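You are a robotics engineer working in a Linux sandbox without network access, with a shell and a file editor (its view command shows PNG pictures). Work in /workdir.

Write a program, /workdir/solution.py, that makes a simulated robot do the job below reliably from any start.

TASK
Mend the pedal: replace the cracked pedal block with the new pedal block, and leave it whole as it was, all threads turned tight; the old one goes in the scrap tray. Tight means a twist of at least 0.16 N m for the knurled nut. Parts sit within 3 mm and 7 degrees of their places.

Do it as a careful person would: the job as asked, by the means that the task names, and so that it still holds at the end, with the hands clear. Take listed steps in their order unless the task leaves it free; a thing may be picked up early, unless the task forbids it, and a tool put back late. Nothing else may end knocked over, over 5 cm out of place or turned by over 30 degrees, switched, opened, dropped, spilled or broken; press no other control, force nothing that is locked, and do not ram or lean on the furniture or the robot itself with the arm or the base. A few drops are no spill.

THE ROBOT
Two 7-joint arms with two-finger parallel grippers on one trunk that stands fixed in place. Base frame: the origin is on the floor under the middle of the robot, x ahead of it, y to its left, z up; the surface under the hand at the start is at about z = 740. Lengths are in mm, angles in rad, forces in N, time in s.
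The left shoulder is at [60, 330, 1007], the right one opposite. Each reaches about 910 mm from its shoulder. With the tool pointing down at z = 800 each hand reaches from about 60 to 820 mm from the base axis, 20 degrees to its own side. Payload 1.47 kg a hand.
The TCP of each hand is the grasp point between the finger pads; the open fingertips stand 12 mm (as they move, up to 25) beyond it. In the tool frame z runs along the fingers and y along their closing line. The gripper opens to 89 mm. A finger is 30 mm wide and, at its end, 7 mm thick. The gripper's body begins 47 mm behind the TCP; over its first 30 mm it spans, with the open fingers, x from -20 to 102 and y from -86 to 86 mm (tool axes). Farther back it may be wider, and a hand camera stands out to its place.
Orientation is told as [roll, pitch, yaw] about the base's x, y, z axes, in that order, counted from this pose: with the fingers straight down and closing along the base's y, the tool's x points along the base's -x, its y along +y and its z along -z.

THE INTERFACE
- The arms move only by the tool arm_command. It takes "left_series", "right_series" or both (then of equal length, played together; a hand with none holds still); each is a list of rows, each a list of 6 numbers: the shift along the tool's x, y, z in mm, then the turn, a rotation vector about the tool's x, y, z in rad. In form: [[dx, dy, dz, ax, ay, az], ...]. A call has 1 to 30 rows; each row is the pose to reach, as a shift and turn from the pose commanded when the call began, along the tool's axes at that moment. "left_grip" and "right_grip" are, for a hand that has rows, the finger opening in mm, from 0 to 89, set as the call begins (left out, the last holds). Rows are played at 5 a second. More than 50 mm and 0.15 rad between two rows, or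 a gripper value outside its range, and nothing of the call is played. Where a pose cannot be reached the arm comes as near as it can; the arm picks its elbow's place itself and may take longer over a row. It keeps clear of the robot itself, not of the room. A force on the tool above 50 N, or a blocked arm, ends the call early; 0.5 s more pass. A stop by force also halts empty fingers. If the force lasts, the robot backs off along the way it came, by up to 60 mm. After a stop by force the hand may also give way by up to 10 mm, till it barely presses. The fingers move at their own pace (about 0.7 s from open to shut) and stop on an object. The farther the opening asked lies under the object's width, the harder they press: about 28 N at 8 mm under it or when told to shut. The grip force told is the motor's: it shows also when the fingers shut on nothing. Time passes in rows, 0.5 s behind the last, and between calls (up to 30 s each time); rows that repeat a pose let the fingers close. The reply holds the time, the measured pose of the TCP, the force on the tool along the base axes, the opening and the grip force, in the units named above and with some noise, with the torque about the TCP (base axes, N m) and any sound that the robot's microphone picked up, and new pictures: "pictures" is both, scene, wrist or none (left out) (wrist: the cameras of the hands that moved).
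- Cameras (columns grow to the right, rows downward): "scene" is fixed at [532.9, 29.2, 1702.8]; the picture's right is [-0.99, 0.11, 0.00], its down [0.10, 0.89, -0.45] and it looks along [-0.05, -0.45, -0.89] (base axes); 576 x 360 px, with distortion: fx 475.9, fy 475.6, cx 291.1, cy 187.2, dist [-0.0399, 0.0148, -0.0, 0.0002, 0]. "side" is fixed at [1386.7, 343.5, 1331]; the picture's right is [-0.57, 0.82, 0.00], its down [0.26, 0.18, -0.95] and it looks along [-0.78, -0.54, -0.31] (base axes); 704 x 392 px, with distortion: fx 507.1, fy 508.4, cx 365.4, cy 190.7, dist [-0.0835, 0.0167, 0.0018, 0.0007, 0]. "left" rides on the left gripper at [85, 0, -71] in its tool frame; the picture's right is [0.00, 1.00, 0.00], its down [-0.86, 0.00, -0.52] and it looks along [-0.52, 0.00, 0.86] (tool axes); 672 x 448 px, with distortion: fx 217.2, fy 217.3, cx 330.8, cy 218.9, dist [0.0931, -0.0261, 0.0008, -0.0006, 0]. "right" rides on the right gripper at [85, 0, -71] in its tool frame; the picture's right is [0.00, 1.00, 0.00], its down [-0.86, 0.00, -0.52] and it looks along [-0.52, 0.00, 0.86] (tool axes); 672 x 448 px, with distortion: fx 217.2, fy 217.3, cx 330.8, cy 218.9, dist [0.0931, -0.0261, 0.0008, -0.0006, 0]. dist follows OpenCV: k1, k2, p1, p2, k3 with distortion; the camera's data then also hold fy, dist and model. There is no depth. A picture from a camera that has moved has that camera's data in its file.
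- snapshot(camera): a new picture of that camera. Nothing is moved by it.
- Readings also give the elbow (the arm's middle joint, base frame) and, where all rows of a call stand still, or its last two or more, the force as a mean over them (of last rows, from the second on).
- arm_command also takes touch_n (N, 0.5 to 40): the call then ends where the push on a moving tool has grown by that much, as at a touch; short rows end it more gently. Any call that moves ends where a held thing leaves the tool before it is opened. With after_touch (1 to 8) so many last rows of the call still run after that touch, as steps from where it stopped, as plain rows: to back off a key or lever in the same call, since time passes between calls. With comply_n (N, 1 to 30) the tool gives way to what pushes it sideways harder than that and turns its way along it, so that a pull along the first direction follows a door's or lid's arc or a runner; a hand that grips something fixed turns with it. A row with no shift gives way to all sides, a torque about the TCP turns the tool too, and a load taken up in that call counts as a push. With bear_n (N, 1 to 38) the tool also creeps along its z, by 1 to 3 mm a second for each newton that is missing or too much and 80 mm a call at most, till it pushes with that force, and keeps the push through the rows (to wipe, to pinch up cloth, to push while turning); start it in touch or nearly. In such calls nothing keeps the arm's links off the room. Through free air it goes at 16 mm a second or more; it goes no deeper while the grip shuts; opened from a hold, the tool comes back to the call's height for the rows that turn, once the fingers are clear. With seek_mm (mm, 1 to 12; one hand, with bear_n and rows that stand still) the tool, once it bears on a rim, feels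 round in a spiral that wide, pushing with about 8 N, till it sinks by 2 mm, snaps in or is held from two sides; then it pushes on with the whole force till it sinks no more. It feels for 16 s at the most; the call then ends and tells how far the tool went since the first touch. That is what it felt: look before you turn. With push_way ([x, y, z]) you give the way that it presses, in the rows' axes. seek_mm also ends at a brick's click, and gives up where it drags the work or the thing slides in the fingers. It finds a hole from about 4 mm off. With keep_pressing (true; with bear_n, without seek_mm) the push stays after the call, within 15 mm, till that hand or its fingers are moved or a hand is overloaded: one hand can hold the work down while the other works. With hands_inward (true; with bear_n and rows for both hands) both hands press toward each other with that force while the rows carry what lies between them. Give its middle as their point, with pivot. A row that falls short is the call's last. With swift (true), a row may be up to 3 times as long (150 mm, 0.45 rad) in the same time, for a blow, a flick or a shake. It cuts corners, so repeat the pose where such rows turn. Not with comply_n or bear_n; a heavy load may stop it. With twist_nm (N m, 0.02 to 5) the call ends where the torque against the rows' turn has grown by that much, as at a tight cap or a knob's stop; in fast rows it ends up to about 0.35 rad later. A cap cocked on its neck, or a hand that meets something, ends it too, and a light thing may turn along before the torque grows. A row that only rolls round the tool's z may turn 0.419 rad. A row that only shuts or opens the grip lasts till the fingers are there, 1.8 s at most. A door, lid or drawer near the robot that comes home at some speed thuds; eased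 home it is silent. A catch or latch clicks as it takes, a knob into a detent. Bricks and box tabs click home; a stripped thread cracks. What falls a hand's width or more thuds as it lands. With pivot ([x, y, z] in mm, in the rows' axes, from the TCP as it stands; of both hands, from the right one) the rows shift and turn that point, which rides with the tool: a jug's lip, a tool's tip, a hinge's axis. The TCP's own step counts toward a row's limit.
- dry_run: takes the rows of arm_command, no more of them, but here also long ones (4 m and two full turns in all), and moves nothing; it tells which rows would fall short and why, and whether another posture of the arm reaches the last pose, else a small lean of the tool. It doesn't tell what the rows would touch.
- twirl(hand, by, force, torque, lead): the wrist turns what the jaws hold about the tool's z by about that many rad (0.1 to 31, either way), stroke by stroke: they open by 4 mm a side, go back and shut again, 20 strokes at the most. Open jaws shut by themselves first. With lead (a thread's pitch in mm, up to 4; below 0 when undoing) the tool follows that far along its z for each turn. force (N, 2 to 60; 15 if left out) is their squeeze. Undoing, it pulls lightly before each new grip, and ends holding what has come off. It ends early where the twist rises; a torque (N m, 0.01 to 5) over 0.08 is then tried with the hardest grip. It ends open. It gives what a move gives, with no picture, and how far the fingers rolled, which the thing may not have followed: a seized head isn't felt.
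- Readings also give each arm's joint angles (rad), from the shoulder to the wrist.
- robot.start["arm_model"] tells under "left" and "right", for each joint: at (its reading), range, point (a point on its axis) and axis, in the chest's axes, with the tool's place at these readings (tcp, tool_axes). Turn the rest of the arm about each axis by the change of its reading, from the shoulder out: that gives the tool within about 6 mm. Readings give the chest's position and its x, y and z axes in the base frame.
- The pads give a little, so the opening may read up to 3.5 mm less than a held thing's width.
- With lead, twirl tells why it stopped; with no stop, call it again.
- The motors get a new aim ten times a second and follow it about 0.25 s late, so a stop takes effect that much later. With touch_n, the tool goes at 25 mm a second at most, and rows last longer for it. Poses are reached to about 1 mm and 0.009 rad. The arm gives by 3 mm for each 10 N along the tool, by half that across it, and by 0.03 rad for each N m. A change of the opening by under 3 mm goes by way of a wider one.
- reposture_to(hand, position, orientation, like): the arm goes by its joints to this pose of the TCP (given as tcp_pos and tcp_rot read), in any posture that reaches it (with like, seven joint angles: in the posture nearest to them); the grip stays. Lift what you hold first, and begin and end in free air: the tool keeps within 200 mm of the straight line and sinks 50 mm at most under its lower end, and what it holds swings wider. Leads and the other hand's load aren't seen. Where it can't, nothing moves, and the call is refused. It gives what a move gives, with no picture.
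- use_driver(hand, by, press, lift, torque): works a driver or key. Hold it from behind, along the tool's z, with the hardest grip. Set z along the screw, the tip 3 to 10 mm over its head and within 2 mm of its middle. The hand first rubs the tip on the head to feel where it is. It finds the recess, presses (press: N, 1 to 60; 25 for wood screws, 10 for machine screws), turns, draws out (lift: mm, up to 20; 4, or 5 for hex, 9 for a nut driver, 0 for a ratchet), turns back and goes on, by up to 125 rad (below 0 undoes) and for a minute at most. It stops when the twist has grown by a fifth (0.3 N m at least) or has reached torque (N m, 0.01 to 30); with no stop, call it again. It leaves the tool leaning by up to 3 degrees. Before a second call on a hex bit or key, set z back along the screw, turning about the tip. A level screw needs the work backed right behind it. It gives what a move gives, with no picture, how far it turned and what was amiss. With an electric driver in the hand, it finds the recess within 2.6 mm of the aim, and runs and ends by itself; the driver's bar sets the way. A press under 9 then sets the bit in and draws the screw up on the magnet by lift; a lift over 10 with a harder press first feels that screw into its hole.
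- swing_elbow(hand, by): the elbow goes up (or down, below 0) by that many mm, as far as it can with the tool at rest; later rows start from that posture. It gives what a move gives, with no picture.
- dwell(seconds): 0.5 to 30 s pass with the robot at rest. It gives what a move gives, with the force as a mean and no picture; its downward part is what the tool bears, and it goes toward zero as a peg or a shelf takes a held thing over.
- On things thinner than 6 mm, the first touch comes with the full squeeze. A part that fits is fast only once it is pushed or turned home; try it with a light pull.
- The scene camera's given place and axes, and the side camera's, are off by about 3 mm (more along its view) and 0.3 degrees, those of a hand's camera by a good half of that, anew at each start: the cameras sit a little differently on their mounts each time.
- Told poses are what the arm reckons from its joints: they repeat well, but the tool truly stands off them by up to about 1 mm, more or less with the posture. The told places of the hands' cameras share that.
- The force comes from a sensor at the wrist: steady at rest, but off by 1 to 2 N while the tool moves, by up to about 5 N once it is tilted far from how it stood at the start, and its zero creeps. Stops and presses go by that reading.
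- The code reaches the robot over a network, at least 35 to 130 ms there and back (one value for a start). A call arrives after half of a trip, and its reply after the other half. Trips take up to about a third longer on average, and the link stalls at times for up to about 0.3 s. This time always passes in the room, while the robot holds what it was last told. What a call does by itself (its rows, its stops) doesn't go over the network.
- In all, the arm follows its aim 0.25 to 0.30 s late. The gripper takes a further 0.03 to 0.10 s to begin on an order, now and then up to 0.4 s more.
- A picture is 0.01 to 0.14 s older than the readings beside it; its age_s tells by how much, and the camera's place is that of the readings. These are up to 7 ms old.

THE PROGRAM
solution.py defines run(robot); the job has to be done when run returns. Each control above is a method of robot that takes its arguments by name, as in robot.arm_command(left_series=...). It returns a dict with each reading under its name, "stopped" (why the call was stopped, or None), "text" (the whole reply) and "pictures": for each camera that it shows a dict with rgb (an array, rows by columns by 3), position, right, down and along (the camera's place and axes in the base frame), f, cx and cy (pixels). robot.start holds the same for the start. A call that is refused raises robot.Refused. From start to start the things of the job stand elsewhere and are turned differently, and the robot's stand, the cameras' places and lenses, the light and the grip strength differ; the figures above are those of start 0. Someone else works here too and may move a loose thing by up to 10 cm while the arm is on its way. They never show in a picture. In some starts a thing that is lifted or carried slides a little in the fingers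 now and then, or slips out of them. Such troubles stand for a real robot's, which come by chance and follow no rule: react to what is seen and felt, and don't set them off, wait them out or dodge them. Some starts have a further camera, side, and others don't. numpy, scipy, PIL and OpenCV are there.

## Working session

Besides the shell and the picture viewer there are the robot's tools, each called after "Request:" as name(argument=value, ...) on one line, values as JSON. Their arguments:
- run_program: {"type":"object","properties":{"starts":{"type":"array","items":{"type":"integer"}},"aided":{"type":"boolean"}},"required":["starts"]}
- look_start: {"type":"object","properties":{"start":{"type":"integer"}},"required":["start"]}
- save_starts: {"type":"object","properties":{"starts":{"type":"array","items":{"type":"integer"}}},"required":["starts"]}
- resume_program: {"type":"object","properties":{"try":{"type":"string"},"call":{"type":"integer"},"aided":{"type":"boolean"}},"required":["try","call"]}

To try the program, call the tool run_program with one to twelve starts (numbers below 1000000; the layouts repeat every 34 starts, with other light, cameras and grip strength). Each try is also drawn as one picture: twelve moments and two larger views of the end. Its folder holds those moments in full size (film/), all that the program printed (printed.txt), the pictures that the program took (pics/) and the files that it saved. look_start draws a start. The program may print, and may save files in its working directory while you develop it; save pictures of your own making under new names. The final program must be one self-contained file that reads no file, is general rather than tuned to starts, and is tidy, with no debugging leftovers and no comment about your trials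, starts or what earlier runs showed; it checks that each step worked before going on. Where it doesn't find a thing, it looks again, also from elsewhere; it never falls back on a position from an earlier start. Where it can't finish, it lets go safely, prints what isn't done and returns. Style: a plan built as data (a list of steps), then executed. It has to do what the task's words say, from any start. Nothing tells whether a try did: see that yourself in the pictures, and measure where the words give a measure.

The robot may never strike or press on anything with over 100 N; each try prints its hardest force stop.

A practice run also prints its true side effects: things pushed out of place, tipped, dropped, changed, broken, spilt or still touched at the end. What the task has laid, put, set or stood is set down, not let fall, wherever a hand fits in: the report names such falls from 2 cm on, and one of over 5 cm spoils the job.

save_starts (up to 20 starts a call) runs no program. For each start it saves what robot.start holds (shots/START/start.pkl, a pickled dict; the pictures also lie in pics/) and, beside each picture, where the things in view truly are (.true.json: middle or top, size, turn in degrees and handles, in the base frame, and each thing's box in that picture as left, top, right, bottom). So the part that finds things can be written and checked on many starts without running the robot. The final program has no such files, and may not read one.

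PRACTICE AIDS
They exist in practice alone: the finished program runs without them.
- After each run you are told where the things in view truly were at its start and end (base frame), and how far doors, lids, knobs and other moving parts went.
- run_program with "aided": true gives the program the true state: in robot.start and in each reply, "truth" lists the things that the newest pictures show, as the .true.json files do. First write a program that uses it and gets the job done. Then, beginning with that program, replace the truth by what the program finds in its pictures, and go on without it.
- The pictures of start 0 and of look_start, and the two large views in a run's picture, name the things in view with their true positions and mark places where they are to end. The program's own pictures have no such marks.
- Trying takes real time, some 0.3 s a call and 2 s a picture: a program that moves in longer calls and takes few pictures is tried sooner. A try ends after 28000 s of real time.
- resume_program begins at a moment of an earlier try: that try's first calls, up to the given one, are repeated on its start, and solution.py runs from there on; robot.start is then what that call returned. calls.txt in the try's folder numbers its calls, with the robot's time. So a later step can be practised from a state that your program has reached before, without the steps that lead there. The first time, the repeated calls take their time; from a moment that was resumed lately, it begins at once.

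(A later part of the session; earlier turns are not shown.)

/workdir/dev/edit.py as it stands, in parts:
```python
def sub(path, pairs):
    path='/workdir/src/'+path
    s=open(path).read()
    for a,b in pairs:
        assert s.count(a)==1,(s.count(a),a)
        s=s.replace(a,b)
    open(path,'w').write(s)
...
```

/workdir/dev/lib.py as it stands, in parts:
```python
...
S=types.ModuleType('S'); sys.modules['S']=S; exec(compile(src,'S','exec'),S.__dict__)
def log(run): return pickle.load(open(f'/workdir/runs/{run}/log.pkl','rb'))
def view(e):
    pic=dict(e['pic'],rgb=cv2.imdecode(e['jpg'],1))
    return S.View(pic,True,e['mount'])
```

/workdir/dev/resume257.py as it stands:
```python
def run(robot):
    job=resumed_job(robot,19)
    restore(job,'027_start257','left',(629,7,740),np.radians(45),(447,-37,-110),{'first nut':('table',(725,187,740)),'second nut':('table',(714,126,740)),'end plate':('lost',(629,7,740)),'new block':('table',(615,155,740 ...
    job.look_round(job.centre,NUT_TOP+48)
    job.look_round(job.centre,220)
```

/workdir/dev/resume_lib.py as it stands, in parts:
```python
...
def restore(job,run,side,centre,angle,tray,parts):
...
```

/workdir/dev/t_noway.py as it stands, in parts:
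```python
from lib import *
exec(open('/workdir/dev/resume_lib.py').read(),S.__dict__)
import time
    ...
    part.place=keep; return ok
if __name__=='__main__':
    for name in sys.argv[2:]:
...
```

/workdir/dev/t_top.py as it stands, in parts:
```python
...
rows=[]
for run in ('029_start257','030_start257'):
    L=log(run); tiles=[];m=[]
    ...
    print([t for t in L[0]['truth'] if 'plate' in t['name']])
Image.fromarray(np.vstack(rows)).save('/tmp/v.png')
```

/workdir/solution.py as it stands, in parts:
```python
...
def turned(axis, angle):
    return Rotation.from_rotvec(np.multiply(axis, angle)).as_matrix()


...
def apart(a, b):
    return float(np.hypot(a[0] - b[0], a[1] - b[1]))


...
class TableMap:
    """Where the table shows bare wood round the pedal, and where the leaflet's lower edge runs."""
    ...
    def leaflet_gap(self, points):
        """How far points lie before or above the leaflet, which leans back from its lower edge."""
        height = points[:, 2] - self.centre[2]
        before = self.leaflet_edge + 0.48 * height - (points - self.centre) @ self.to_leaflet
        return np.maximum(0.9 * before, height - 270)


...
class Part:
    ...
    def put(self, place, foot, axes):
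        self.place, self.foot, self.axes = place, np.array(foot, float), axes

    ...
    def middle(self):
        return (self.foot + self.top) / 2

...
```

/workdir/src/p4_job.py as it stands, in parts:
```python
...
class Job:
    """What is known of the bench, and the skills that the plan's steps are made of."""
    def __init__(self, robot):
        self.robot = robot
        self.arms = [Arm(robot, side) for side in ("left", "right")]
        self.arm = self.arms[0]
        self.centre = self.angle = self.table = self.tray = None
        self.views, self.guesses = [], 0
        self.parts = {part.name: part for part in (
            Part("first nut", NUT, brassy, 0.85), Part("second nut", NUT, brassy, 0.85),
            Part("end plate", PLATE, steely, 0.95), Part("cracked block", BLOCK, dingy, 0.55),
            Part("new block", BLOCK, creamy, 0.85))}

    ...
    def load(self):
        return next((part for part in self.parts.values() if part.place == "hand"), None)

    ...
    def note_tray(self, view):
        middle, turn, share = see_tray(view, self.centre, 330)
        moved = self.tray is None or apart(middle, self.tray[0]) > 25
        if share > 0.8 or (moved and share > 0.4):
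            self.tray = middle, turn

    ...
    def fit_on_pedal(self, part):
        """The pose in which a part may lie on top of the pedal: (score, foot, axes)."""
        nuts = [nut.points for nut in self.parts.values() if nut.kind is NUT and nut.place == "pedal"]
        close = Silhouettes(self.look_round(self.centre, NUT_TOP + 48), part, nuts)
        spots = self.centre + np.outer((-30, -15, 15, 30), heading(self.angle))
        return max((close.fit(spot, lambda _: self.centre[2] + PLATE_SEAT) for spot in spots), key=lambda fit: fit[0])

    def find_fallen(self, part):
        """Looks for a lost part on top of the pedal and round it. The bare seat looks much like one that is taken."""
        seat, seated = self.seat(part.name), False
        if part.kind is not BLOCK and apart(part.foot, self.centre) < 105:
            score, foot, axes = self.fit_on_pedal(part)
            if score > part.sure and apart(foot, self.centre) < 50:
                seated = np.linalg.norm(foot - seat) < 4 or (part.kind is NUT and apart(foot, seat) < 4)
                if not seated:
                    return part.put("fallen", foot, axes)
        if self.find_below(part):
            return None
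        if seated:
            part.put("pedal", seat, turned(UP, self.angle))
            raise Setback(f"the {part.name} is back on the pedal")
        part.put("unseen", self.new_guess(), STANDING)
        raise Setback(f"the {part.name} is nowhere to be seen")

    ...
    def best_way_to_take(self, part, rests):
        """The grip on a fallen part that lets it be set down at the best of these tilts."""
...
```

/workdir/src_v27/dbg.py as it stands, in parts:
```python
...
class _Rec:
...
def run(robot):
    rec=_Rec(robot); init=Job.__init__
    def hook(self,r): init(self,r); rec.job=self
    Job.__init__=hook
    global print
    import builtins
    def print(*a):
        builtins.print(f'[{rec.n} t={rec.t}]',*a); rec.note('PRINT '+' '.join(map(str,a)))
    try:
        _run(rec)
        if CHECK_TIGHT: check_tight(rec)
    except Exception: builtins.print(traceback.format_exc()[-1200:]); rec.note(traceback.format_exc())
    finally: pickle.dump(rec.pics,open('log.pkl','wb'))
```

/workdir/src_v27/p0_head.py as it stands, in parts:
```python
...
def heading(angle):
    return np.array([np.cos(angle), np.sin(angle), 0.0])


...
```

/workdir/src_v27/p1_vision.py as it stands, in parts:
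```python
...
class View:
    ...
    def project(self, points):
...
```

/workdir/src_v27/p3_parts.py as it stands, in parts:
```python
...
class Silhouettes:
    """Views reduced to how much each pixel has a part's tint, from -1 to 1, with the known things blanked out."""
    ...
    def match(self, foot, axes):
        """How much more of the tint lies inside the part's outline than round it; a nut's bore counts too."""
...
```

Request:
run_program(starts=[3,9,1,4,0,2,18,23,10,5], aided=true)

```text
start 3: the program ran to its end; ended at 112 s after 57 calls; force stops 0; side effects: none; picture: runs/031_start3/film.png
truly, at the start (base frame, mm): pedal block middle [582.0, 101.0, 826.0], turned -135.0 degrees; pedal block middle [669.0, 305.0, 776.0], turned 89.0 degrees; pedal barrel middle [559.0, 78.0, 825.0], turned -135.0 degrees; pedal end plate middle [559.0, 78.0, 870.0], turned -135.0 degrees; knurled nut middle [582.0, 101.0, 874.0], turned -135.0 degrees; knurled nut middle [535.0, 54.0, 874.0], turned -135.0 degrees; cracked pedal block middle [535.0, 54.0, 826.0], turned -135.0 degrees; scrap tray top [383.0, 27.0, 744.0], turned -161.0 degrees; scrap tray middle [383.0, 27.0, 755.0], turned -161.0 degrees; leaflet middle [721.0, -29.0, 873.0], turned -132.0 degrees; saddle wing nut middle [687.0, 399.0, 760.0], turned -45.0 degrees; saddle washer middle [732.0, 354.0, 758.0], turned -135.0 degrees
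truly, at the end (base frame, mm): pedal block middle [582.0, 101.0, 826.0], turned -135.0 degrees; pedal block middle [669.0, 305.0, 776.0], turned 89.0 degrees; pedal barrel middle [559.0, 78.0, 825.0], turned -135.0 degrees; pedal end plate middle [559.0, 78.0, 870.0], turned -135.0 degrees; knurled nut middle [575.0, 92.0, 875.0], turned 24.0 degrees; knurled nut middle [535.0, 54.0, 874.0], turned -135.0 degrees; cracked pedal block middle [535.0, 54.0, 826.0], turned -135.0 degrees; scrap tray top [383.0, 27.0, 744.0], turned -161.0 degrees; leaflet middle [721.0, -29.0, 873.0], turned -132.0 degrees; scrap tray middle [383.0, 27.0, 755.0], turned -161.0 degrees; rubber pad middle [776.0, 310.0, 755.0], turned -135.0 degrees; saddle washer middle [732.0, 354.0, 758.0], turned -135.0 degrees; nose spacer middle [866.0, 221.0, 771.0], turned -135.0 degrees; saddle wing nut middle [687.0, 399.0, 760.0], turned -45.0 degrees; rubber pad middle [822.0, 355.0, 755.0], turned -135.0 degrees; spring cup middle [866.0, 310.0, 754.0], turned -135.0 degrees
48 DROP first nut off gentle [([22, -2, 134], 9)]
48 the first nut has left the fingers
57 TOP 1.65 [21, -1, 134] 9
57 FOUND first nut fallen tilt 9 ('knurled', 9, [-2, 0, 0])
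rec)
    ~~~~^^^^^
  File "solution.py", line 1795, in run
    if not attempt(job, step):
           ~~~~~~~^^^^^^^^^^^
  File "solution.py", line 1853, in attempt
    ok=_attempt(job,step)
  File "solution.py", line 1785, in attempt
    step.skill(job, *step.arguments)
    ~~~~~~~~~~^^^^^^^^^^^^^^^^^^^^^^
  File "solution.py", line 1568, in take_off_nut
    self.put_by(nut)
    ~~~~~~~~~~~^^^^^
  File "solution.py", line 1198, in put_by
    self.take_fallen(part, part.kind.rests)
    ~~~~~~~~~~~~~~~~^^^^^^^^^^^^^^^^^^^^^^^
  File "solution.py", line 1384, in take_fallen
    _, way = self.best_way_to_take(part, rests)
             ~~~~~~~~~~~~~~~~~~~~~^^^^^^^^^^^^^
  File "solution.py", line 1321, in best_way_to_take
    for cost, pose, opening, held in sorted(self.grips_on(part), key=lambda grip: grip[0]):
                                     ~~~~~~^^^^^^^^^^^^^^^^^^^^^^^^^^^^^^^^^^^^^^^^^^^^^^^
  File "solution.py", line 1310, in grips_on
    gap = self.clearance(position + hand_points(width + spare) @ rotation.T, part, floor)
  File "solution.py", line 891, in clearance
    return min(*gaps, self.table.leaflet_gap(points).min())
TypeError: 'numpy.float64' object is not iterable

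start 9: the program ran to its end; ended at 119 s after 57 calls; force stops 0; side effects: none; picture: runs/031_start9/film.png
truly, at the start (base frame, mm): pedal block middle [617.0, 66.0, 826.0], turned -135.0 degrees; pedal block middle [625.0, 185.0, 776.0], turned 146.0 degrees; pedal barrel middle [594.0, 42.0, 825.0], turned -135.0 degrees; pedal end plate middle [594.0, 42.0, 870.0], turned -135.0 degrees; knurled nut middle [617.0, 66.0, 874.0], turned -135.0 degrees; knurled nut middle [571.0, 19.0, 874.0], turned -135.0 degrees; cracked pedal block middle [571.0, 19.0, 826.0], turned -135.0 degrees; scrap tray top [427.0, -10.0, 744.0], turned -162.0 degrees; scrap tray middle [427.0, -10.0, 755.0], turned -162.0 degrees
truly, at the end (base frame, mm): pedal block middle [617.0, 66.0, 826.0], turned -135.0 degrees; pedal block middle [625.0, 185.0, 776.0], turned 146.0 degrees; pedal barrel middle [594.0, 42.0, 825.0], turned -135.0 degrees; pedal end plate middle [594.0, 42.0, 870.0], turned -135.0 degrees; knurled nut middle [605.0, 59.0, 874.0], turned 64.0 degrees; knurled nut middle [571.0, 19.0, 874.0], turned -135.0 degrees; cracked pedal block middle [571.0, 19.0, 826.0], turned -135.0 degrees; scrap tray top [427.0, -10.0, 744.0], turned -162.0 degrees; leaflet middle [731.0, -80.0, 873.0], turned -142.0 degrees; scrap tray middle [427.0, -10.0, 755.0], turned -162.0 degrees; rubber pad middle [812.0, 274.0, 755.0], turned -135.0 degrees; saddle washer middle [767.0, 319.0, 758.0], turned -135.0 degrees; nose spacer middle [901.0, 185.0, 771.0], turned -135.0 degrees; saddle wing nut middle [723.0, 363.0, 760.0], turned -45.0 degrees; rubber pad middle [857.0, 320.0, 755.0], turned -135.0 degrees; spring cup middle [902.0, 275.0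, 754.0], turned -135.0 degrees
48 DROP first nut off gentle [([20, 3, 135], 0)]
48 the first nut has left the fingers
57 TOP 1.72 [19, 4, 135] 21
57 FOUND first nut fallen tilt 21 ('knurled', 0, [-1, -1, 0])
rec)
    ~~~~^^^^^
  File "solution.py", line 1795, in run
    if not attempt(job, step):
           ~~~~~~~^^^^^^^^^^^
  File "solution.py", line 1853, in attempt
    ok=_attempt(job,step)
  File "solution.py", line 1785, in attempt
    step.skill(job, *step.arguments)
    ~~~~~~~~~~^^^^^^^^^^^^^^^^^^^^^^
  File "solution.py", line 1568, in take_off_nut
    self.put_by(nut)
    ~~~~~~~~~~~^^^^^
  File "solution.py", line 1198, in put_by
    self.take_fallen(part, part.kind.rests)
    ~~~~~~~~~~~~~~~~^^^^^^^^^^^^^^^^^^^^^^^
  File "solution.py", line 1384, in take_fallen
    _, way = self.best_way_to_take(part, rests)
             ~~~~~~~~~~~~~~~~~~~~~^^^^^^^^^^^^^
  File "solution.py", line 1321, in best_way_to_take
    for cost, pose, opening, held in sorted(self.grips_on(part), key=lambda grip: grip[0]):
                                     ~~~~~~^^^^^^^^^^^^^^^^^^^^^^^^^^^^^^^^^^^^^^^^^^^^^^^
  File "solution.py", line 1310, in grips_on
    gap = self.clearance(position + hand_points(width + spare) @ rotation.T, part, floor)
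  File "solution.py", line 891, in clearance
    return min(*gaps, self.table.leaflet_gap(points).min())
TypeError: 'numpy.float64' object is not iterable

start 1: the program ran to its end; ended at 116 s after 57 calls; force stops 0; side effects: none; picture: runs/031_start1/film.png
truly, at the start (base frame, mm): pedal block middle [653.0, 101.0, 826.0], turned -135.0 degrees; pedal block middle [742.0, 115.0, 776.0], turned 160.0 degrees; pedal barrel middle [629.0, 78.0, 825.0], turned -135.0 degrees; pedal end plate middle [629.0, 78.0, 870.0], turned -135.0 degrees; knurled nut middle [653.0, 101.0, 874.0], turned -135.0 degrees; knurled nut middle [606.0, 54.0, 874.0], turned -135.0 degrees; cracked pedal block middle [606.0, 54.0, 826.0], turned -135.0 degrees; scrap tray top [543.0, 172.0, 744.0], turned 146.0 degrees; scrap tray middle [543.0, 172.0, 755.0], turned 146.0 degrees
truly, at the end (base frame, mm): pedal block middle [653.0, 101.0, 826.0], turned -135.0 degrees; pedal block middle [742.0, 115.0, 776.0], turned 160.0 degrees; pedal barrel middle [629.0, 78.0, 825.0], turned -135.0 degrees; pedal end plate middle [629.0, 78.0, 870.0], turned -135.0 degrees; knurled nut middle [644.0, 94.0, 875.0], turned 65.0 degrees; knurled nut middle [606.0, 54.0, 874.0], turned -135.0 degrees; cracked pedal block middle [606.0, 54.0, 826.0], turned -135.0 degrees; scrap tray top [543.0, 172.0, 744.0], turned 146.0 degrees; leaflet middle [748.0, -76.0, 873.0], turned -136.0 degrees; scrap tray middle [543.0, 172.0, 755.0], turned 146.0 degrees; rubber pad middle [847.0, 310.0, 755.0], turned -135.0 degrees; saddle washer middle [803.0, 354.0, 758.0], turned -135.0 degrees; nose spacer middle [936.0, 221.0, 771.0], turned -135.0 degrees; saddle wing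 nut middle [758.0, 399.0, 760.0], turned -45.0 degrees; rubber pad middle [892.0, 355.0, 755.0], turned -135.0 degrees; spring cup middle [937.0, 310.0, 754.0], turned -135.0 degrees
48 DROP first nut off gentle [([21, 0, 134], 10)]
48 the first nut has left the fingers
57 TOP 1.61 [21, 0, 135] 1
57 FOUND first nut fallen tilt 1 ('knurled', 10, [0, 0, 1])
rec)
    ~~~~^^^^^
  File "solution.py", line 1795, in run
    if not attempt(job, step):
           ~~~~~~~^^^^^^^^^^^
  File "solution.py", line 1853, in attempt
    ok=_attempt(job,step)
  File "solution.py", line 1785, in attempt
    step.skill(job, *step.arguments)
    ~~~~~~~~~~^^^^^^^^^^^^^^^^^^^^^^
  File "solution.py", line 1568, in take_off_nut
    self.put_by(nut)
    ~~~~~~~~~~~^^^^^
  File "solution.py", line 1198, in put_by
    self.take_fallen(part, part.kind.rests)
    ~~~~~~~~~~~~~~~~^^^^^^^^^^^^^^^^^^^^^^^
  File "solution.py", line 1384, in take_fallen
    _, way = self.best_way_to_take(part, rests)
             ~~~~~~~~~~~~~~~~~~~~~^^^^^^^^^^^^^
  File "solution.py", line 1321, in best_way_to_take
    for cost, pose, opening, held in sorted(self.grips_on(part), key=lambda grip: grip[0]):
                                     ~~~~~~^^^^^^^^^^^^^^^^^^^^^^^^^^^^^^^^^^^^^^^^^^^^^^^
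  File "solution.py", line 1310, in grips_on
    gap = self.clearance(position + hand_points(width + spare) @ rotation.T, part, floor)
  File "solution.py", line 891, in clearance
    return min(*gaps, self.table.leaflet_gap(points).min())
TypeError: 'numpy.float64' object is not iterable

start 4: the program ran to its end; ended at 111 s after 57 calls; force stops 0; side effects: none; picture: runs/031_start4/film.png
truly, at the start (base frame, mm): pedal block middle [653.0, 30.0, 826.0], turned -135.0 degrees; pedal block middle [610.0, 155.0, 776.0], turned 20.0 degrees; pedal barrel middle [629.0, 7.0, 825.0], turned -135.0 degrees; pedal end plate middle [629.0, 7.0, 870.0], turned -135.0 degrees; knurled nut middle [653.0, 30.0, 874.0], turned -135.0 degrees; knurled nut middle [606.0, -16.0, 874.0], turned -135.0 degrees; cracked pedal block middle [606.0, -16.0, 826.0], turned -135.0 degrees; scrap tray top [470.0, -74.0, 744.0], turned 38.0 degrees; scrap tray middle [470.0, -74.0, 755.0], turned 38.0 degrees
truly, at the end (base frame, mm): pedal block middle [653.0, 30.0, 826.0], turned -135.0 degrees; pedal block middle [610.0, 155.0, 776.0], turned 20.0 degrees; pedal barrel middle [629.0, 7.0, 825.0], turned -135.0 degrees; pedal end plate middle [629.0, 7.0, 870.0], turned -135.0 degrees; knurled nut middle [645.0, 22.0, 875.0], turned 79.0 degrees; knurled nut middle [606.0, -16.0, 874.0], turned -135.0 degrees; cracked pedal block middle [606.0, -16.0, 826.0], turned -135.0 degrees; scrap tray top [470.0, -74.0, 744.0], turned 38.0 degrees; leaflet middle [735.0, -143.0, 873.0], turned -141.0 degrees; scrap tray middle [470.0, -74.0, 755.0], turned 38.0 degrees; rubber pad middle [847.0, 239.0, 755.0], turned -135.0 degrees; saddle washer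 middle [803.0, 284.0, 758.0], turned -135.0 degrees; nose spacer middle [936.0, 150.0, 771.0], turned -135.0 degrees; saddle wing nut middle [758.0, 328.0, 760.0], turned -45.0 degrees; rubber pad middle [892.0, 284.0, 755.0], turned -135.0 degrees; spring cup middle [937.0, 240.0, 754.0], turned -135.0 degrees
48 DROP first nut off gentle [([22, 0, 134], 10)]
48 the first nut has left the fingers
57 TOP 1.56 [20, 0, 135] 0
57 FOUND first nut fallen tilt 0 ('knurled', 10, [-1, -1, 0])
rec)
    ~~~~^^^^^
  File "solution.py", line 1795, in run
    if not attempt(job, step):
           ~~~~~~~^^^^^^^^^^^
  File "solution.py", line 1853, in attempt
    ok=_attempt(job,step)
  File "solution.py", line 1785, in attempt
    step.skill(job, *step.arguments)
    ~~~~~~~~~~^^^^^^^^^^^^^^^^^^^^^^
  File "solution.py", line 1568, in take_off_nut
    self.put_by(nut)
    ~~~~~~~~~~~^^^^^
  File "solution.py", line 1198, in put_by
    self.take_fallen(part, part.kind.rests)
    ~~~~~~~~~~~~~~~~^^^^^^^^^^^^^^^^^^^^^^^
  File "solution.py", line 1384, in take_fallen
    _, way = self.best_way_to_take(part, rests)
             ~~~~~~~~~~~~~~~~~~~~~^^^^^^^^^^^^^
  File "solution.py", line 1321, in best_way_to_take
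    for cost, pose, opening, held in sorted(self.grips_on(part), key=lambda grip: grip[0]):
                                     ~~~~~~^^^^^^^^^^^^^^^^^^^^^^^^^^^^^^^^^^^^^^^^^^^^^^^
  File "solution.py", line 1310, in grips_on
    gap = self.clearance(position + hand_points(width + spare) @ rotation.T, part, floor)
  File "solution.py", line 891, in clearance
    return min(*gaps, self.table.leaflet_gap(points).min())
TypeError: 'numpy.float64' object is not iterable

start 0: the program ran to its end; ended at 110 s after 63 calls; force stops 0; side effects: none; picture: runs/031_start0/film.png
truly, at the start (base frame, mm): pedal block middle [533.0, -440.0, 826.0], turned 180.0 degrees; pedal block middle [667.0, -391.0, 776.0], turned -19.0 degrees; pedal barrel middle [500.0, -440.0, 825.0], turned -180.0 degrees; pedal end plate middle [500.0, -440.0, 870.0], turned 180.0 degrees; knurled nut middle [533.0, -440.0, 874.0], turned -180.0 degrees; knurled nut middle [467.0, -440.0, 874.0], turned -180.0 degrees; cracked pedal block middle [467.0, -440.0, 826.0], turned 180.0 degrees; scrap tray top [352.0, -359.0, 744.0], turned -176.0 degrees; leaflet middle [508.0, -618.0, 873.0], turned 176.0 degrees; scrap tray middle [352.0, -359.0, 755.0], turned -176.0 degrees
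truly, at the end (base frame, mm): pedal block middle [533.0, -440.0, 826.0], turned -180.0 degrees; pedal block middle [667.0, -391.0, 776.0], turned -19.0 degrees; pedal barrel middle [500.0, -440.0, 825.0], turned -180.0 degrees; pedal end plate middle [500.0, -440.0, 870.0], turned -180.0 degrees; knurled nut middle [608.0, -470.0, 751.0], turned -108.0 degrees; knurled nut middle [467.0, -440.0, 874.0], turned -180.0 degrees; cracked pedal block middle [467.0, -440.0, 826.0], turned -180.0 degrees; scrap tray top [352.0, -359.0, 744.0], turned -176.0 degrees; leaflet middle [508.0, -618.0, 873.0], turned 176.0 degrees; scrap tray middle [352.0, -359.0, 755.0], turned -176.0 degrees; rubber pad middle [818.0, -430.0, 755.0], turned 180.0 degrees; saddle washer middle [818.0, -367.0, 758.0], turned -180.0 degrees; nose spacer middle [818.0, -556.0, 771.0], turned -180.0 degrees; saddle wing nut middle [818.0, -304.0, 760.0], turned -90.0 degrees; rubber pad middle [882.0, -430.0, 755.0], turned 180.0 degrees; spring cup middle [882.0, -493.0, 754.0], turned 180.0 degrees
47 DROP first nut off  [([108, -31, 11], 90)]
47 the first nut has left the fingers
53 the fingers missed the first nut
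63 TOP 0.93 [-33, 0, 133] 0
63 FOUND first nut fallen tilt 0 ('knurled', 0, [0, 0, -1])
rec)
    ~~~~^^^^^
  File "solution.py", line 1795, in run
    if not attempt(job, step):
           ~~~~~~~^^^^^^^^^^^
  File "solution.py", line 1853, in attempt
    ok=_attempt(job,step)
  File "solution.py", line 1785, in attempt
    step.skill(job, *step.arguments)
    ~~~~~~~~~~^^^^^^^^^^^^^^^^^^^^^^
  File "solution.py", line 1568, in take_off_nut
    self.put_by(nut)
    ~~~~~~~~~~~^^^^^
  File "solution.py", line 1198, in put_by
    self.take_fallen(part, part.kind.rests)
    ~~~~~~~~~~~~~~~~^^^^^^^^^^^^^^^^^^^^^^^
  File "solution.py", line 1384, in take_fallen
    _, way = self.best_way_to_take(part, rests)
             ~~~~~~~~~~~~~~~~~~~~~^^^^^^^^^^^^^
  File "solution.py", line 1321, in best_way_to_take
    for cost, pose, opening, held in sorted(self.grips_on(part), key=lambda grip: grip[0]):
                                     ~~~~~~^^^^^^^^^^^^^^^^^^^^^^^^^^^^^^^^^^^^^^^^^^^^^^^
  File "solution.py", line 1310, in grips_on
    gap = self.clearance(position + hand_points(width + spare) @ rotation.T, part, floor)
  File "solution.py", line 891, in clearance
    return min(*gaps, self.table.leaflet_gap(points).min())
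TypeError: 'numpy.float64' object is not iterable

start 2: the program ran to its end; ended at 112 s after 62 calls; force stops 0; side effects: none; picture: runs/031_start2/film.png
truly, at the start (base frame, mm): pedal block middle [440.0, 483.0, 826.0], turned -90.0 degrees; pedal block middle [469.0, 633.0, 776.0], turned -67.0 degrees; pedal barrel middle [440.0, 450.0, 825.0], turned -90.0 degrees; pedal end plate middle [440.0, 450.0, 870.0], turned -90.0 degrees; knurled nut middle [440.0, 483.0, 874.0], turned -90.0 degrees; knurled nut middle [440.0, 417.0, 874.0], turned -90.0 degrees; cracked pedal block middle [440.0, 417.0, 826.0], turned -90.0 degrees; scrap tray top [344.0, 316.0, 744.0], turned 74.0 degrees; leaflet middle [615.0, 471.0, 873.0], turned -90.0 degrees; scrap tray middle [344.0, 316.0, 755.0], turned 74.0 degrees
truly, at the end (base frame, mm): pedal block middle [440.0, 483.0, 826.0], turned -90.0 degrees; pedal block middle [469.0, 633.0, 776.0], turned -67.0 degrees; pedal barrel middle [440.0, 450.0, 825.0], turned -90.0 degrees; pedal end plate middle [440.0, 450.0, 870.0], turned -90.0 degrees; knurled nut middle [506.0, 523.0, 751.0], turned -14.0 degrees; knurled nut middle [440.0, 417.0, 874.0], turned -90.0 degrees; cracked pedal block middle [440.0, 417.0, 826.0], turned -90.0 degrees; scrap tray top [344.0, 316.0, 744.0], turned 74.0 degrees; leaflet middle [615.0, 471.0, 873.0], turned -90.0 degrees; scrap tray middle [344.0, 316.0, 755.0], turned 74.0 degrees; rubber pad middle [430.0, 768.0, 755.0], turned -90.0 degrees; saddle washer middle [367.0, 768.0, 758.0], turned -90.0 degrees; nose spacer middle [556.0, 768.0, 771.0], turned -90.0 degrees; saddle wing nut middle [304.0, 768.0, 760.0], turned 0.0 degrees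; rubber pad middle [430.0, 832.0, 755.0], turned -90.0 degrees; spring cup middle [493.0, 832.0, 754.0], turned -90.0 degrees
46 DROP first nut off  [([71, -66, 9], 90)]
46 the first nut has left the fingers
52 the fingers missed the first nut
62 TOP 1.04 [-33, 0, 133] 0
62 FOUND first nut fallen tilt 0 ('knurled', 0, [0, 1, 1])
rec)
    ~~~~^^^^^
  File "solution.py", line 1795, in run
    if not attempt(job, step):
           ~~~~~~~^^^^^^^^^^^
  File "solution.py", line 1853, in attempt
    ok=_attempt(job,step)
  File "solution.py", line 1785, in attempt
    step.skill(job, *step.arguments)
    ~~~~~~~~~~^^^^^^^^^^^^^^^^^^^^^^
  File "solution.py", line 1568, in take_off_nut
    self.put_by(nut)
    ~~~~~~~~~~~^^^^^
  File "solution.py", line 1198, in put_by
    self.take_fallen(part, part.kind.rests)
    ~~~~~~~~~~~~~~~~^^^^^^^^^^^^^^^^^^^^^^^
  File "solution.py", line 1384, in take_fallen
    _, way = self.best_way_to_take(part, rests)
             ~~~~~~~~~~~~~~~~~~~~~^^^^^^^^^^^^^
  File "solution.py", line 1321, in best_way_to_take
    for cost, pose, opening, held in sorted(self.grips_on(part), key=lambda grip: grip[0]):
                                     ~~~~~~^^^^^^^^^^^^^^^^^^^^^^^^^^^^^^^^^^^^^^^^^^^^^^^
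  File "solution.py", line 1310, in grips_on
    gap = self.clearance(position + hand_points(width + spare) @ rotation.T, part, floor)
  File "solution.py", line 891, in clearance
    return min(*gaps, self.table.leaflet_gap(points).min())
TypeError: 'numpy.float64' object is not iterable

start 18: the program ran to its end; ended at 112 s after 57 calls; force stops 0; side effects: none; picture: runs/031_start18/film.png
truly, at the start (base frame, mm): pedal block middle [617.0, 136.0, 826.0], turned -135.0 degrees; pedal block middle [484.0, 155.0, 776.0], turned -86.0 degrees; pedal barrel middle [594.0, 113.0, 825.0], turned -135.0 degrees; pedal end plate middle [594.0, 113.0, 870.0], turned -135.0 degrees; knurled nut middle [617.0, 136.0, 874.0], turned -135.0 degrees; knurled nut middle [571.0, 90.0, 874.0], turned -135.0 degrees; cracked pedal block middle [571.0, 90.0, 826.0], turned -135.0 degrees; scrap tray top [457.0, 2.0, 744.0], turned -127.0 degrees; scrap tray middle [457.0, 2.0, 755.0], turned -127.0 degrees
truly, at the end (base frame, mm): pedal block middle [617.0, 136.0, 826.0], turned -135.0 degrees; pedal block middle [484.0, 155.0, 776.0], turned -86.0 degrees; pedal barrel middle [594.0, 113.0, 825.0], turned -135.0 degrees; pedal end plate middle [594.0, 113.0, 870.0], turned -135.0 degrees; knurled nut middle [609.0, 126.0, 874.0], turned 91.0 degrees; knurled nut middle [571.0, 90.0, 874.0], turned -135.0 degrees; cracked pedal block middle [571.0, 90.0, 826.0], turned -135.0 degrees; scrap tray top [457.0, 2.0, 744.0], turned -127.0 degrees; leaflet middle [748.0, 9.0, 873.0], turned -137.0 degrees; scrap tray middle [457.0, 2.0, 755.0], turned -127.0 degrees; rubber pad middle [812.0, 345.0, 755.0], turned -135.0 degrees; saddle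 washer middle [767.0, 390.0, 758.0], turned -135.0 degrees; nose spacer middle [901.0, 256.0, 771.0], turned -135.0 degrees; saddle wing nut middle [723.0, 434.0, 760.0], turned -45.0 degrees; rubber pad middle [857.0, 390.0, 755.0], turned -135.0 degrees; spring cup middle [902.0, 346.0, 754.0], turned -135.0 degrees
48 DROP first nut off gentle [([20, -1, 134], 0)]
48 the first nut has left the fingers
57 TOP 1.62 [19, -2, 134] 4
57 FOUND first nut fallen tilt 4 ('knurled', 0, [-1, -1, 0])
rec)
    ~~~~^^^^^
  File "solution.py", line 1795, in run
    if not attempt(job, step):
           ~~~~~~~^^^^^^^^^^^
  File "solution.py", line 1853, in attempt
    ok=_attempt(job,step)
  File "solution.py", line 1785, in attempt
    step.skill(job, *step.arguments)
    ~~~~~~~~~~^^^^^^^^^^^^^^^^^^^^^^
  File "solution.py", line 1568, in take_off_nut
    self.put_by(nut)
    ~~~~~~~~~~~^^^^^
  File "solution.py", line 1198, in put_by
    self.take_fallen(part, part.kind.rests)
    ~~~~~~~~~~~~~~~~^^^^^^^^^^^^^^^^^^^^^^^
  File "solution.py", line 1384, in take_fallen
    _, way = self.best_way_to_take(part, rests)
             ~~~~~~~~~~~~~~~~~~~~~^^^^^^^^^^^^^
  File "solution.py", line 1321, in best_way_to_take
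    for cost, pose, opening, held in sorted(self.grips_on(part), key=lambda grip: grip[0]):
                                     ~~~~~~^^^^^^^^^^^^^^^^^^^^^^^^^^^^^^^^^^^^^^^^^^^^^^^
  File "solution.py", line 1310, in grips_on
    gap = self.clearance(position + hand_points(width + spare) @ rotation.T, part, floor)
  File "solution.py", line 891, in clearance
    return min(*gaps, self.table.leaflet_gap(points).min())
TypeError: 'numpy.float64' object is not iterable

start 23: the program ran to its end; ended at 234 s after 108 calls; force stops 0; side effects: none; picture: runs/031_start23/film.png
truly, at the start (base frame, mm): pedal block middle [688.0, 66.0, 826.0], turned -135.0 degrees; pedal block middle [781.0, 79.0, 776.0], turned 104.0 degrees; pedal barrel middle [665.0, 42.0, 825.0], turned -135.0 degrees; pedal end plate middle [665.0, 42.0, 870.0], turned -135.0 degrees; knurled nut middle [688.0, 66.0, 874.0], turned -135.0 degrees; knurled nut middle [641.0, 19.0, 874.0], turned -135.0 degrees; cracked pedal block middle [641.0, 19.0, 826.0], turned -135.0 degrees; scrap tray top [596.0, 115.0, 744.0], turned 133.0 degrees; scrap tray middle [596.0, 115.0, 755.0], turned 133.0 degrees
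truly, at the end (base frame, mm): pedal block middle [688.0, 66.0, 826.0], turned -135.0 degrees; pedal block middle [781.0, 79.0, 776.0], turned 104.0 degrees; pedal barrel middle [665.0, 42.0, 825.0], turned -135.0 degrees; pedal end plate middle [665.0, 42.0, 870.0], turned -135.0 degrees; knurled nut middle [558.0, -66.0, 749.0], turned -154.0 degrees; knurled nut middle [649.0, 30.0, 876.0], turned 49.0 degrees; cracked pedal block middle [641.0, 19.0, 826.0], turned -135.0 degrees; scrap tray top [596.0, 115.0, 744.0], turned 133.0 degrees; scrap tray middle [596.0, 115.0, 755.0], turned 133.0 degrees; leaflet middle [794.0, -113.0, 873.0], turned -134.0 degrees; rubber pad middle [882.0, 274.0, 755.0], turned -135.0 degrees; saddle washer middle [838.0, 319.0, 758.0], turned -135.0 degrees; nose spacer middle [972.0, 185.0, 771.0], turned -135.0 degrees; saddle wing nut middle [793.0, 363.0, 760.0], turned -45.0 degrees; rubber pad middle [928.0, 320.0, 755.0], turned -135.0 degrees; spring cup middle [972.0, 275.0, 754.0], turned -135.0 degrees
48 DROP first nut off  [([33, 0, 141], 0)]
48 the first nut has left the fingers
99 DROP second nut off gentle [([-20, 2, 137], 17)]
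99 the second nut has left the fingers
108 TOP 1.79 [-19, 2, 136] 29
108 FOUND second nut fallen tilt 29 ('knurled', 17, [1, 1, -1])
rec)
    ~~~~^^^^^
  File "solution.py", line 1795, in run
    if not attempt(job, step):
           ~~~~~~~^^^^^^^^^^^
  File "solution.py", line 1853, in attempt
    ok=_attempt(job,step)
  File "solution.py", line 1785, in attempt
    step.skill(job, *step.arguments)
    ~~~~~~~~~~^^^^^^^^^^^^^^^^^^^^^^
  File "solution.py", line 1568, in take_off_nut
    self.put_by(nut)
    ~~~~~~~~~~~^^^^^
  File "solution.py", line 1198, in put_by
    self.take_fallen(part, part.kind.rests)
    ~~~~~~~~~~~~~~~~^^^^^^^^^^^^^^^^^^^^^^^
  File "solution.py", line 1384, in take_fallen
    _, way = self.best_way_to_take(part, rests)
             ~~~~~~~~~~~~~~~~~~~~~^^^^^^^^^^^^^
  File "solution.py", line 1321, in best_way_to_take
    for cost, pose, opening, held in sorted(self.grips_on(part), key=lambda grip: grip[0]):
                                     ~~~~~~^^^^^^^^^^^^^^^^^^^^^^^^^^^^^^^^^^^^^^^^^^^^^^^
  File "solution.py", line 1310, in grips_on
    gap = self.clearance(position + hand_points(width + spare) @ rotation.T, part, floor)
  File "solution.py", line 891, in clearance
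    return min(*gaps, self.table.leaflet_gap(points).min())
TypeError: 'numpy.float64' object is not iterable

start 10: the program ran to its end; ended at 124 s after 65 calls; force stops 0; side effects: none; picture: runs/031_start10/film.png
truly, at the start (base frame, mm): pedal block middle [540.0, 533.0, 826.0], turned -90.0 degrees; pedal block middle [550.0, 644.0, 776.0], turned 150.0 degrees; pedal barrel middle [540.0, 500.0, 825.0], turned -90.0 degrees; pedal end plate middle [540.0, 500.0, 870.0], turned -90.0 degrees; knurled nut middle [540.0, 533.0, 874.0], turned -90.0 degrees; knurled nut middle [540.0, 467.0, 874.0], turned -90.0 degrees; cracked pedal block middle [540.0, 467.0, 826.0], turned -90.0 degrees; scrap tray top [442.0, 355.0, 744.0], turned -102.0 degrees; scrap tray middle [442.0, 355.0, 755.0], turned -102.0 degrees; leaflet middle [726.0, 523.0, 873.0], turned -96.0 degrees
truly, at the end (base frame, mm): pedal block middle [540.0, 533.0, 826.0], turned -90.0 degrees; pedal block middle [550.0, 644.0, 776.0], turned 150.0 degrees; pedal barrel middle [540.0, 500.0, 825.0], turned -90.0 degrees; pedal end plate middle [540.0, 500.0, 870.0], turned -90.0 degrees; knurled nut middle [499.0, 581.0, 751.0], turned -39.0 degrees; knurled nut middle [540.0, 467.0, 874.0], turned -90.0 degrees; cracked pedal block middle [540.0, 467.0, 826.0], turned -90.0 degrees; scrap tray top [442.0, 355.0, 744.0], turned -102.0 degrees; leaflet middle [726.0, 523.0, 873.0], turned -96.0 degrees; scrap tray middle [442.0, 355.0, 755.0], turned -102.0 degrees; rubber pad middle [530.0, 818.0, 755.0], turned -90.0 degrees; nose spacer middle [656.0, 818.0, 771.0], turned -90.0 degrees; spring cup middle [593.0, 882.0, 754.0], turned -90.0 degrees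; coil spring middle [656.0, 882.0, 769.0], turned -90.0 degrees
49 DROP first nut off  [([81, 41, 10], 90)]
49 the first nut has left the fingers
55 the fingers missed the first nut
65 TOP 1.04 [-33, 0, 133] 0
65 FOUND first nut fallen tilt 0 ('knurled', 0, [0, 0, 0])
rec)
    ~~~~^^^^^
  File "solution.py", line 1795, in run
    if not attempt(job, step):
           ~~~~~~~^^^^^^^^^^^
  File "solution.py", line 1853, in attempt
    ok=_attempt(job,step)
  File "solution.py", line 1785, in attempt
    step.skill(job, *step.arguments)
    ~~~~~~~~~~^^^^^^^^^^^^^^^^^^^^^^
  File "solution.py", line 1568, in take_off_nut
    self.put_by(nut)
    ~~~~~~~~~~~^^^^^
  File "solution.py", line 1198, in put_by
    self.take_fallen(part, part.kind.rests)
    ~~~~~~~~~~~~~~~~^^^^^^^^^^^^^^^^^^^^^^^
  File "solution.py", line 1384, in take_fallen
    _, way = self.best_way_to_take(part, rests)
             ~~~~~~~~~~~~~~~~~~~~~^^^^^^^^^^^^^
  File "solution.py", line 1321, in best_way_to_take
    for cost, pose, opening, held in sorted(self.grips_on(part), key=lambda grip: grip[0]):
                                     ~~~~~~^^^^^^^^^^^^^^^^^^^^^^^^^^^^^^^^^^^^^^^^^^^^^^^
  File "solution.py", line 1310, in grips_on
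    gap = self.clearance(position + hand_points(width + spare) @ rotation.T, part, floor)
  File "solution.py", line 891, in clearance
    return min(*gaps, self.table.leaflet_gap(points).min())
TypeError: 'numpy.float64' object is not iterable

start 5: the program ran to its end; ended at 120 s after 64 calls; force stops 0; side effects: none; picture: runs/031_start5/film.png
truly, at the start (base frame, mm): pedal block middle [582.0, 101.0, 826.0], turned -135.0 degrees; pedal block middle [667.0, 193.0, 776.0], turned -137.0 degrees; pedal barrel middle [559.0, 78.0, 825.0], turned -135.0 degrees; pedal end plate middle [559.0, 78.0, 870.0], turned -135.0 degrees; knurled nut middle [582.0, 101.0, 874.0], turned -135.0 degrees; knurled nut middle [535.0, 54.0, 874.0], turned -135.0 degrees; cracked pedal block middle [535.0, 54.0, 826.0], turned -135.0 degrees; scrap tray top [385.0, 0.0, 744.0], turned -134.0 degrees; scrap tray middle [385.0, 0.0, 755.0], turned -134.0 degrees; leaflet middle [721.0, 0.0, 873.0], turned -137.0 degrees
truly, at the end (base frame, mm): pedal block middle [582.0, 101.0, 826.0], turned -135.0 degrees; pedal block middle [667.0, 193.0, 776.0], turned -137.0 degrees; pedal barrel middle [559.0, 78.0, 825.0], turned -135.0 degrees; pedal end plate middle [559.0, 78.0, 870.0], turned -135.0 degrees; knurled nut middle [479.0, 174.0, 749.0], turned 21.0 degrees; knurled nut middle [535.0, 54.0, 874.0], turned -135.0 degrees; cracked pedal block middle [535.0, 54.0, 826.0], turned -135.0 degrees; scrap tray top [385.0, 0.0, 744.0], turned -134.0 degrees; leaflet middle [721.0, 0.0, 873.0], turned -137.0 degrees; scrap tray middle [385.0, 0.0, 755.0], turned -134.0 degrees; rubber pad middle [776.0, 310.0, 755.0], turned -135.0 degrees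; saddle washer middle [732.0, 354.0, 758.0], turned -135.0 degrees; nose spacer middle [866.0, 221.0, 771.0], turned -135.0 degrees; saddle wing nut middle [687.0, 399.0, 760.0], turned -45.0 degrees; rubber pad middle [822.0, 355.0, 755.0], turned -135.0 degrees; spring cup middle [866.0, 310.0, 754.0], turned -135.0 degrees
48 DROP first nut off  [([12, 124, 9], 180)]
48 the first nut has left the fingers
54 the fingers missed the first nut
64 TOP 1.05 [-33, 0, 133] 1
64 FOUND first nut fallen tilt 1 ('knurled', 0, [0, 0, -1])
rec)
    ~~~~^^^^^
  File "solution.py", line 1795, in run
    if not attempt(job, step):
           ~~~~~~~^^^^^^^^^^^
  File "solution.py", line 1853, in attempt
    ok=_attempt(job,step)
  File "solution.py", line 1785, in attempt
    step.skill(job, *step.arguments)
    ~~~~~~~~~~^^^^^^^^^^^^^^^^^^^^^^
  File "solution.py", line 1568, in take_off_nut
    self.put_by(nut)
    ~~~~~~~~~~~^^^^^
  File "solution.py", line 1198, in put_by
    self.take_fallen(part, part.kind.rests)
    ~~~~~~~~~~~~~~~~^^^^^^^^^^^^^^^^^^^^^^^
  File "solution.py", line 1384, in take_fallen
    _, way = self.best_way_to_take(part, rests)
             ~~~~~~~~~~~~~~~~~~~~~^^^^^^^^^^^^^
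  File "solution.py", line 1321, in best_way_to_take
    for cost, pose, opening, held in sorted(self.grips_on(part), key=lambda grip: grip[0]):
                                     ~~~~~~^^^^^^^^^^^^^^^^^^^^^^^^^^^^^^^^^^^^^^^^^^^^^^^
  File "solution.py", line 1310, in grips_on
    gap = self.clearance(position + hand_points(width + spare) @ rotation.T, part, floor)
  File "solution.py", line 891, in clearance
    return min(*gaps, self.table.leaflet_gap(points).min())
TypeError: 'numpy.float64' object is not iterable
```

```bash
cd /workdir; cp final_v27.py solution.py; sed -i 's/traceback.format_exc()\[-1200:\]/traceback.format_exc()[-260:]/' src/dbg.py; cat > /tmp/e.py <<'EOF'
import sys; sys.path.insert(0,'/workdir/dev')
from edit import sub
sub('p4_job.py',[
('''        return min(*gaps, self.table.leaflet_gap(points).min())''','''        return min([*gaps, self.table.leaflet_gap(points).min()])'''),
('if score > part.sure and apart(foot, self.centre) < 50:','if score > 1.3 and apart(foot, self.centre) < 50:'),
])
EOF
python /tmp/e.py; cd dev; cat > t_top2.py <<'EOF'
from lib import *
import time
def job_from(run,k=-1):
    L=log(run); lay=int(run.split('start')[1])%34
    class R:
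        start=pickle.load(open(f'/workdir/shots/{lay}/start.pkl','rb')); Refused=Exception
    j=S.Job(R()); e=L[k]; j.centre,j.angle=e['centre'],e['angle']; j.arm=min(j.arms,key=lambda a:S.apart(a.shoulder,j.centre))
    j.views=[view(dict(x,mount=e['mount'])) for x in L[:4]]; j.table=S.TableMap(j.views,j.centre)
    for v in j.views[::-1]: j.note_tray(v)
    for n,(pl,f,a) in e['parts'].items():
        if f is not None: j.parts[n].put(pl,f,a)
    return j,L
def top_fit(j,L,part,k):
    vs=[view(e) for e in L[k:][:3]]; j.look_round=lambda *a:vs
    return j.fit_on_pedal(part)
if __name__=='__main__':
    for run in ('031_start3','031_start9','031_start1','031_start23'):
        j,L=job_from(run); part=[p for p in j.parts.values() if p.place=='lost'][0]; t=time.time()
        s,f,a=top_fit(j,L,part,-3); part.put('fallen',f,a); t1=time.time()-t
        c,w=j.best_way_to_take(part,part.kind.rests)
        print(run,round(s,2),round(t1),'s',round(c) if w else None,w and (((w[0][0]-j.centre)@S.turned(S.UP,j.angle)).round(),w[0][1][:,2].round(2),(w[0][1][:,1]@S.turned(S.UP,j.angle)).round(2),w[1],w[2].release[:,2].round(2)))
    exec(open('/workdir/dev/resume_lib.py').read(),S.__dict__)
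    for run in ('029_start257','030_start257'):
        class R:
            start=pickle.load(open('/workdir/shots/19/start.pkl','rb')); Refused=Exception
        j=S.Job(R()); S.restore(j,'027_start257','left',(629,7,740),np.radians(45),(447,-37,-110),{'first nut':('table',(725,187,740)),'second nut':('table',(714,126,740)),'end plate':('lost',(629,7,740)),'new block':('table',(615,155,740)),'cracked block':('pedal',None)})
        part=j.parts['end plate']; s,f,a=top_fit(j,log(run),part,0); part.put('fallen',f,a); c,w=j.best_way_to_take(part,part.kind.rests)
        print(run,round(s,2),part.middle.round(),np.degrees(np.arccos(a[2,2])).round(),w and (w[0][0].round(),w[0][1][:,2].round(2),w[1],w[2].width,w[2].release[:,2].round(2)))
EOF
python t_top2.py
```

```text
031_start3 1.65 7 s 91 (array([ 21.,  -1., 154.]), array([ 0.,  0., -1.]), array([-0.92, -0.39,  0.  ]), 38.0, array([ 0.13, -0.05, -0.99]))
031_start9 1.72 7 s 98 (array([ 19.,   4., 154.]), array([ 0.,  0., -1.]), array([-0.68,  0.73,  0.  ]), 38.0, array([ 0.01,  0.35, -0.94]))
031_start1 1.61 7 s 90 (array([ 21.,   0., 155.]), array([ 0.,  0., -1.]), array([-0.97, -0.25,  0.  ]), 38.0, array([ 0.01, -0.01, -1.  ]))
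031_start23 1.79 6 s 101 (array([-22.,   2., 155.]), array([ 0.07,  0.06, -1.  ]), array([-0.05, -1.  ,  0.  ]), 38.0, array([-0.29, -0.27, -0.92]))
029_start257 1.07 [608. -15. 870.] 180.0 (array([574., -45., 893.]), array([ 0.38,  0.34, -0.86]), 44.0, 28.0, array([-0.74, -0.66, -0.09]))
030_start257 0.47 [657.  21. 870.] 0.0 (array([657.,  21., 893.]), array([ 0.,  0., -1.]), 33.2, 17.2, array([ 0.,  0., -1.]))
```

```bash
cd /workdir/dev; cat > t_top3.py <<'EOF'
from t_top2 import *
from PIL import Image
exec(open('/workdir/dev/resume_lib.py').read(),S.__dict__)
rows=[]
for run,k in (('029_start257',0),('029_start257',3),('030_start257',3)):
    class R:
        start=pickle.load(open('/workdir/shots/19/start.pkl','rb')); Refused=Exception
    j=S.Job(R()); S.restore(j,'027_start257','left',(629,7,740),np.radians(45),(447,-37,-110),{'first nut':('table',(725,187,740)),'second nut':('table',(714,126,740)),'end plate':('lost',(629,7,740)),'new block':('table',(615,155,740)),'cracked block':('pedal',None)})
    part=j.parts['end plate']; L=log(run); s,f,a=top_fit(j,L,part,k); part.put('fallen',f,a)
    vs=[view(e) for e in L[k:k+3]]; sil=S.Silhouettes(vs,part,[]); best=(-9,)
    for ax in np.arange(0,6.28,.2):
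        A=S.turned(S.heading(ax),np.radians(11))@S.turned(S.UP,np.radians(-137)); F=np.array([613,-9.5,879])-8*A[:,2]
        best=max(best,(sil.match(F,A),F,A),key=lambda b:b[0])
    print(run,k,round(s,2),part.middle.round(),np.degrees(np.arccos(a[2,2])).round(),'truth score',round(best[0],2),best[2][:,2].round(2))
    tiles=[]
    for v,m in sil.masks:
        im=v.picture['rgb'].copy()
        for F,A,col in ((f,a,(255,0,255)),(*best[1:],(0,255,0))):
            for piece in part.kind.pieces: cv2.polylines(im,[cv2.convexHull(np.int32(v.project(F+piece@A.T)))],True,col,1)
        tiles.append(im[60:360,120:560])
    rows.append(np.hstack(tiles))
Image.fromarray(np.vstack(rows)).save('/tmp/v.png')
EOF
python t_top3.py
```

```text
029_start257 0 1.07 [608. -15. 870.] 180.0 truth score 1.17 [0.13 0.14 0.98]
029_start257 3 1.06 [612. -10. 879.] 10.0 truth score 1.23 [0.13 0.14 0.98]
030_start257 3 0.54 [637.  16. 870.] 0.0 truth score 0.02 [-0.12 -0.15  0.98]
```

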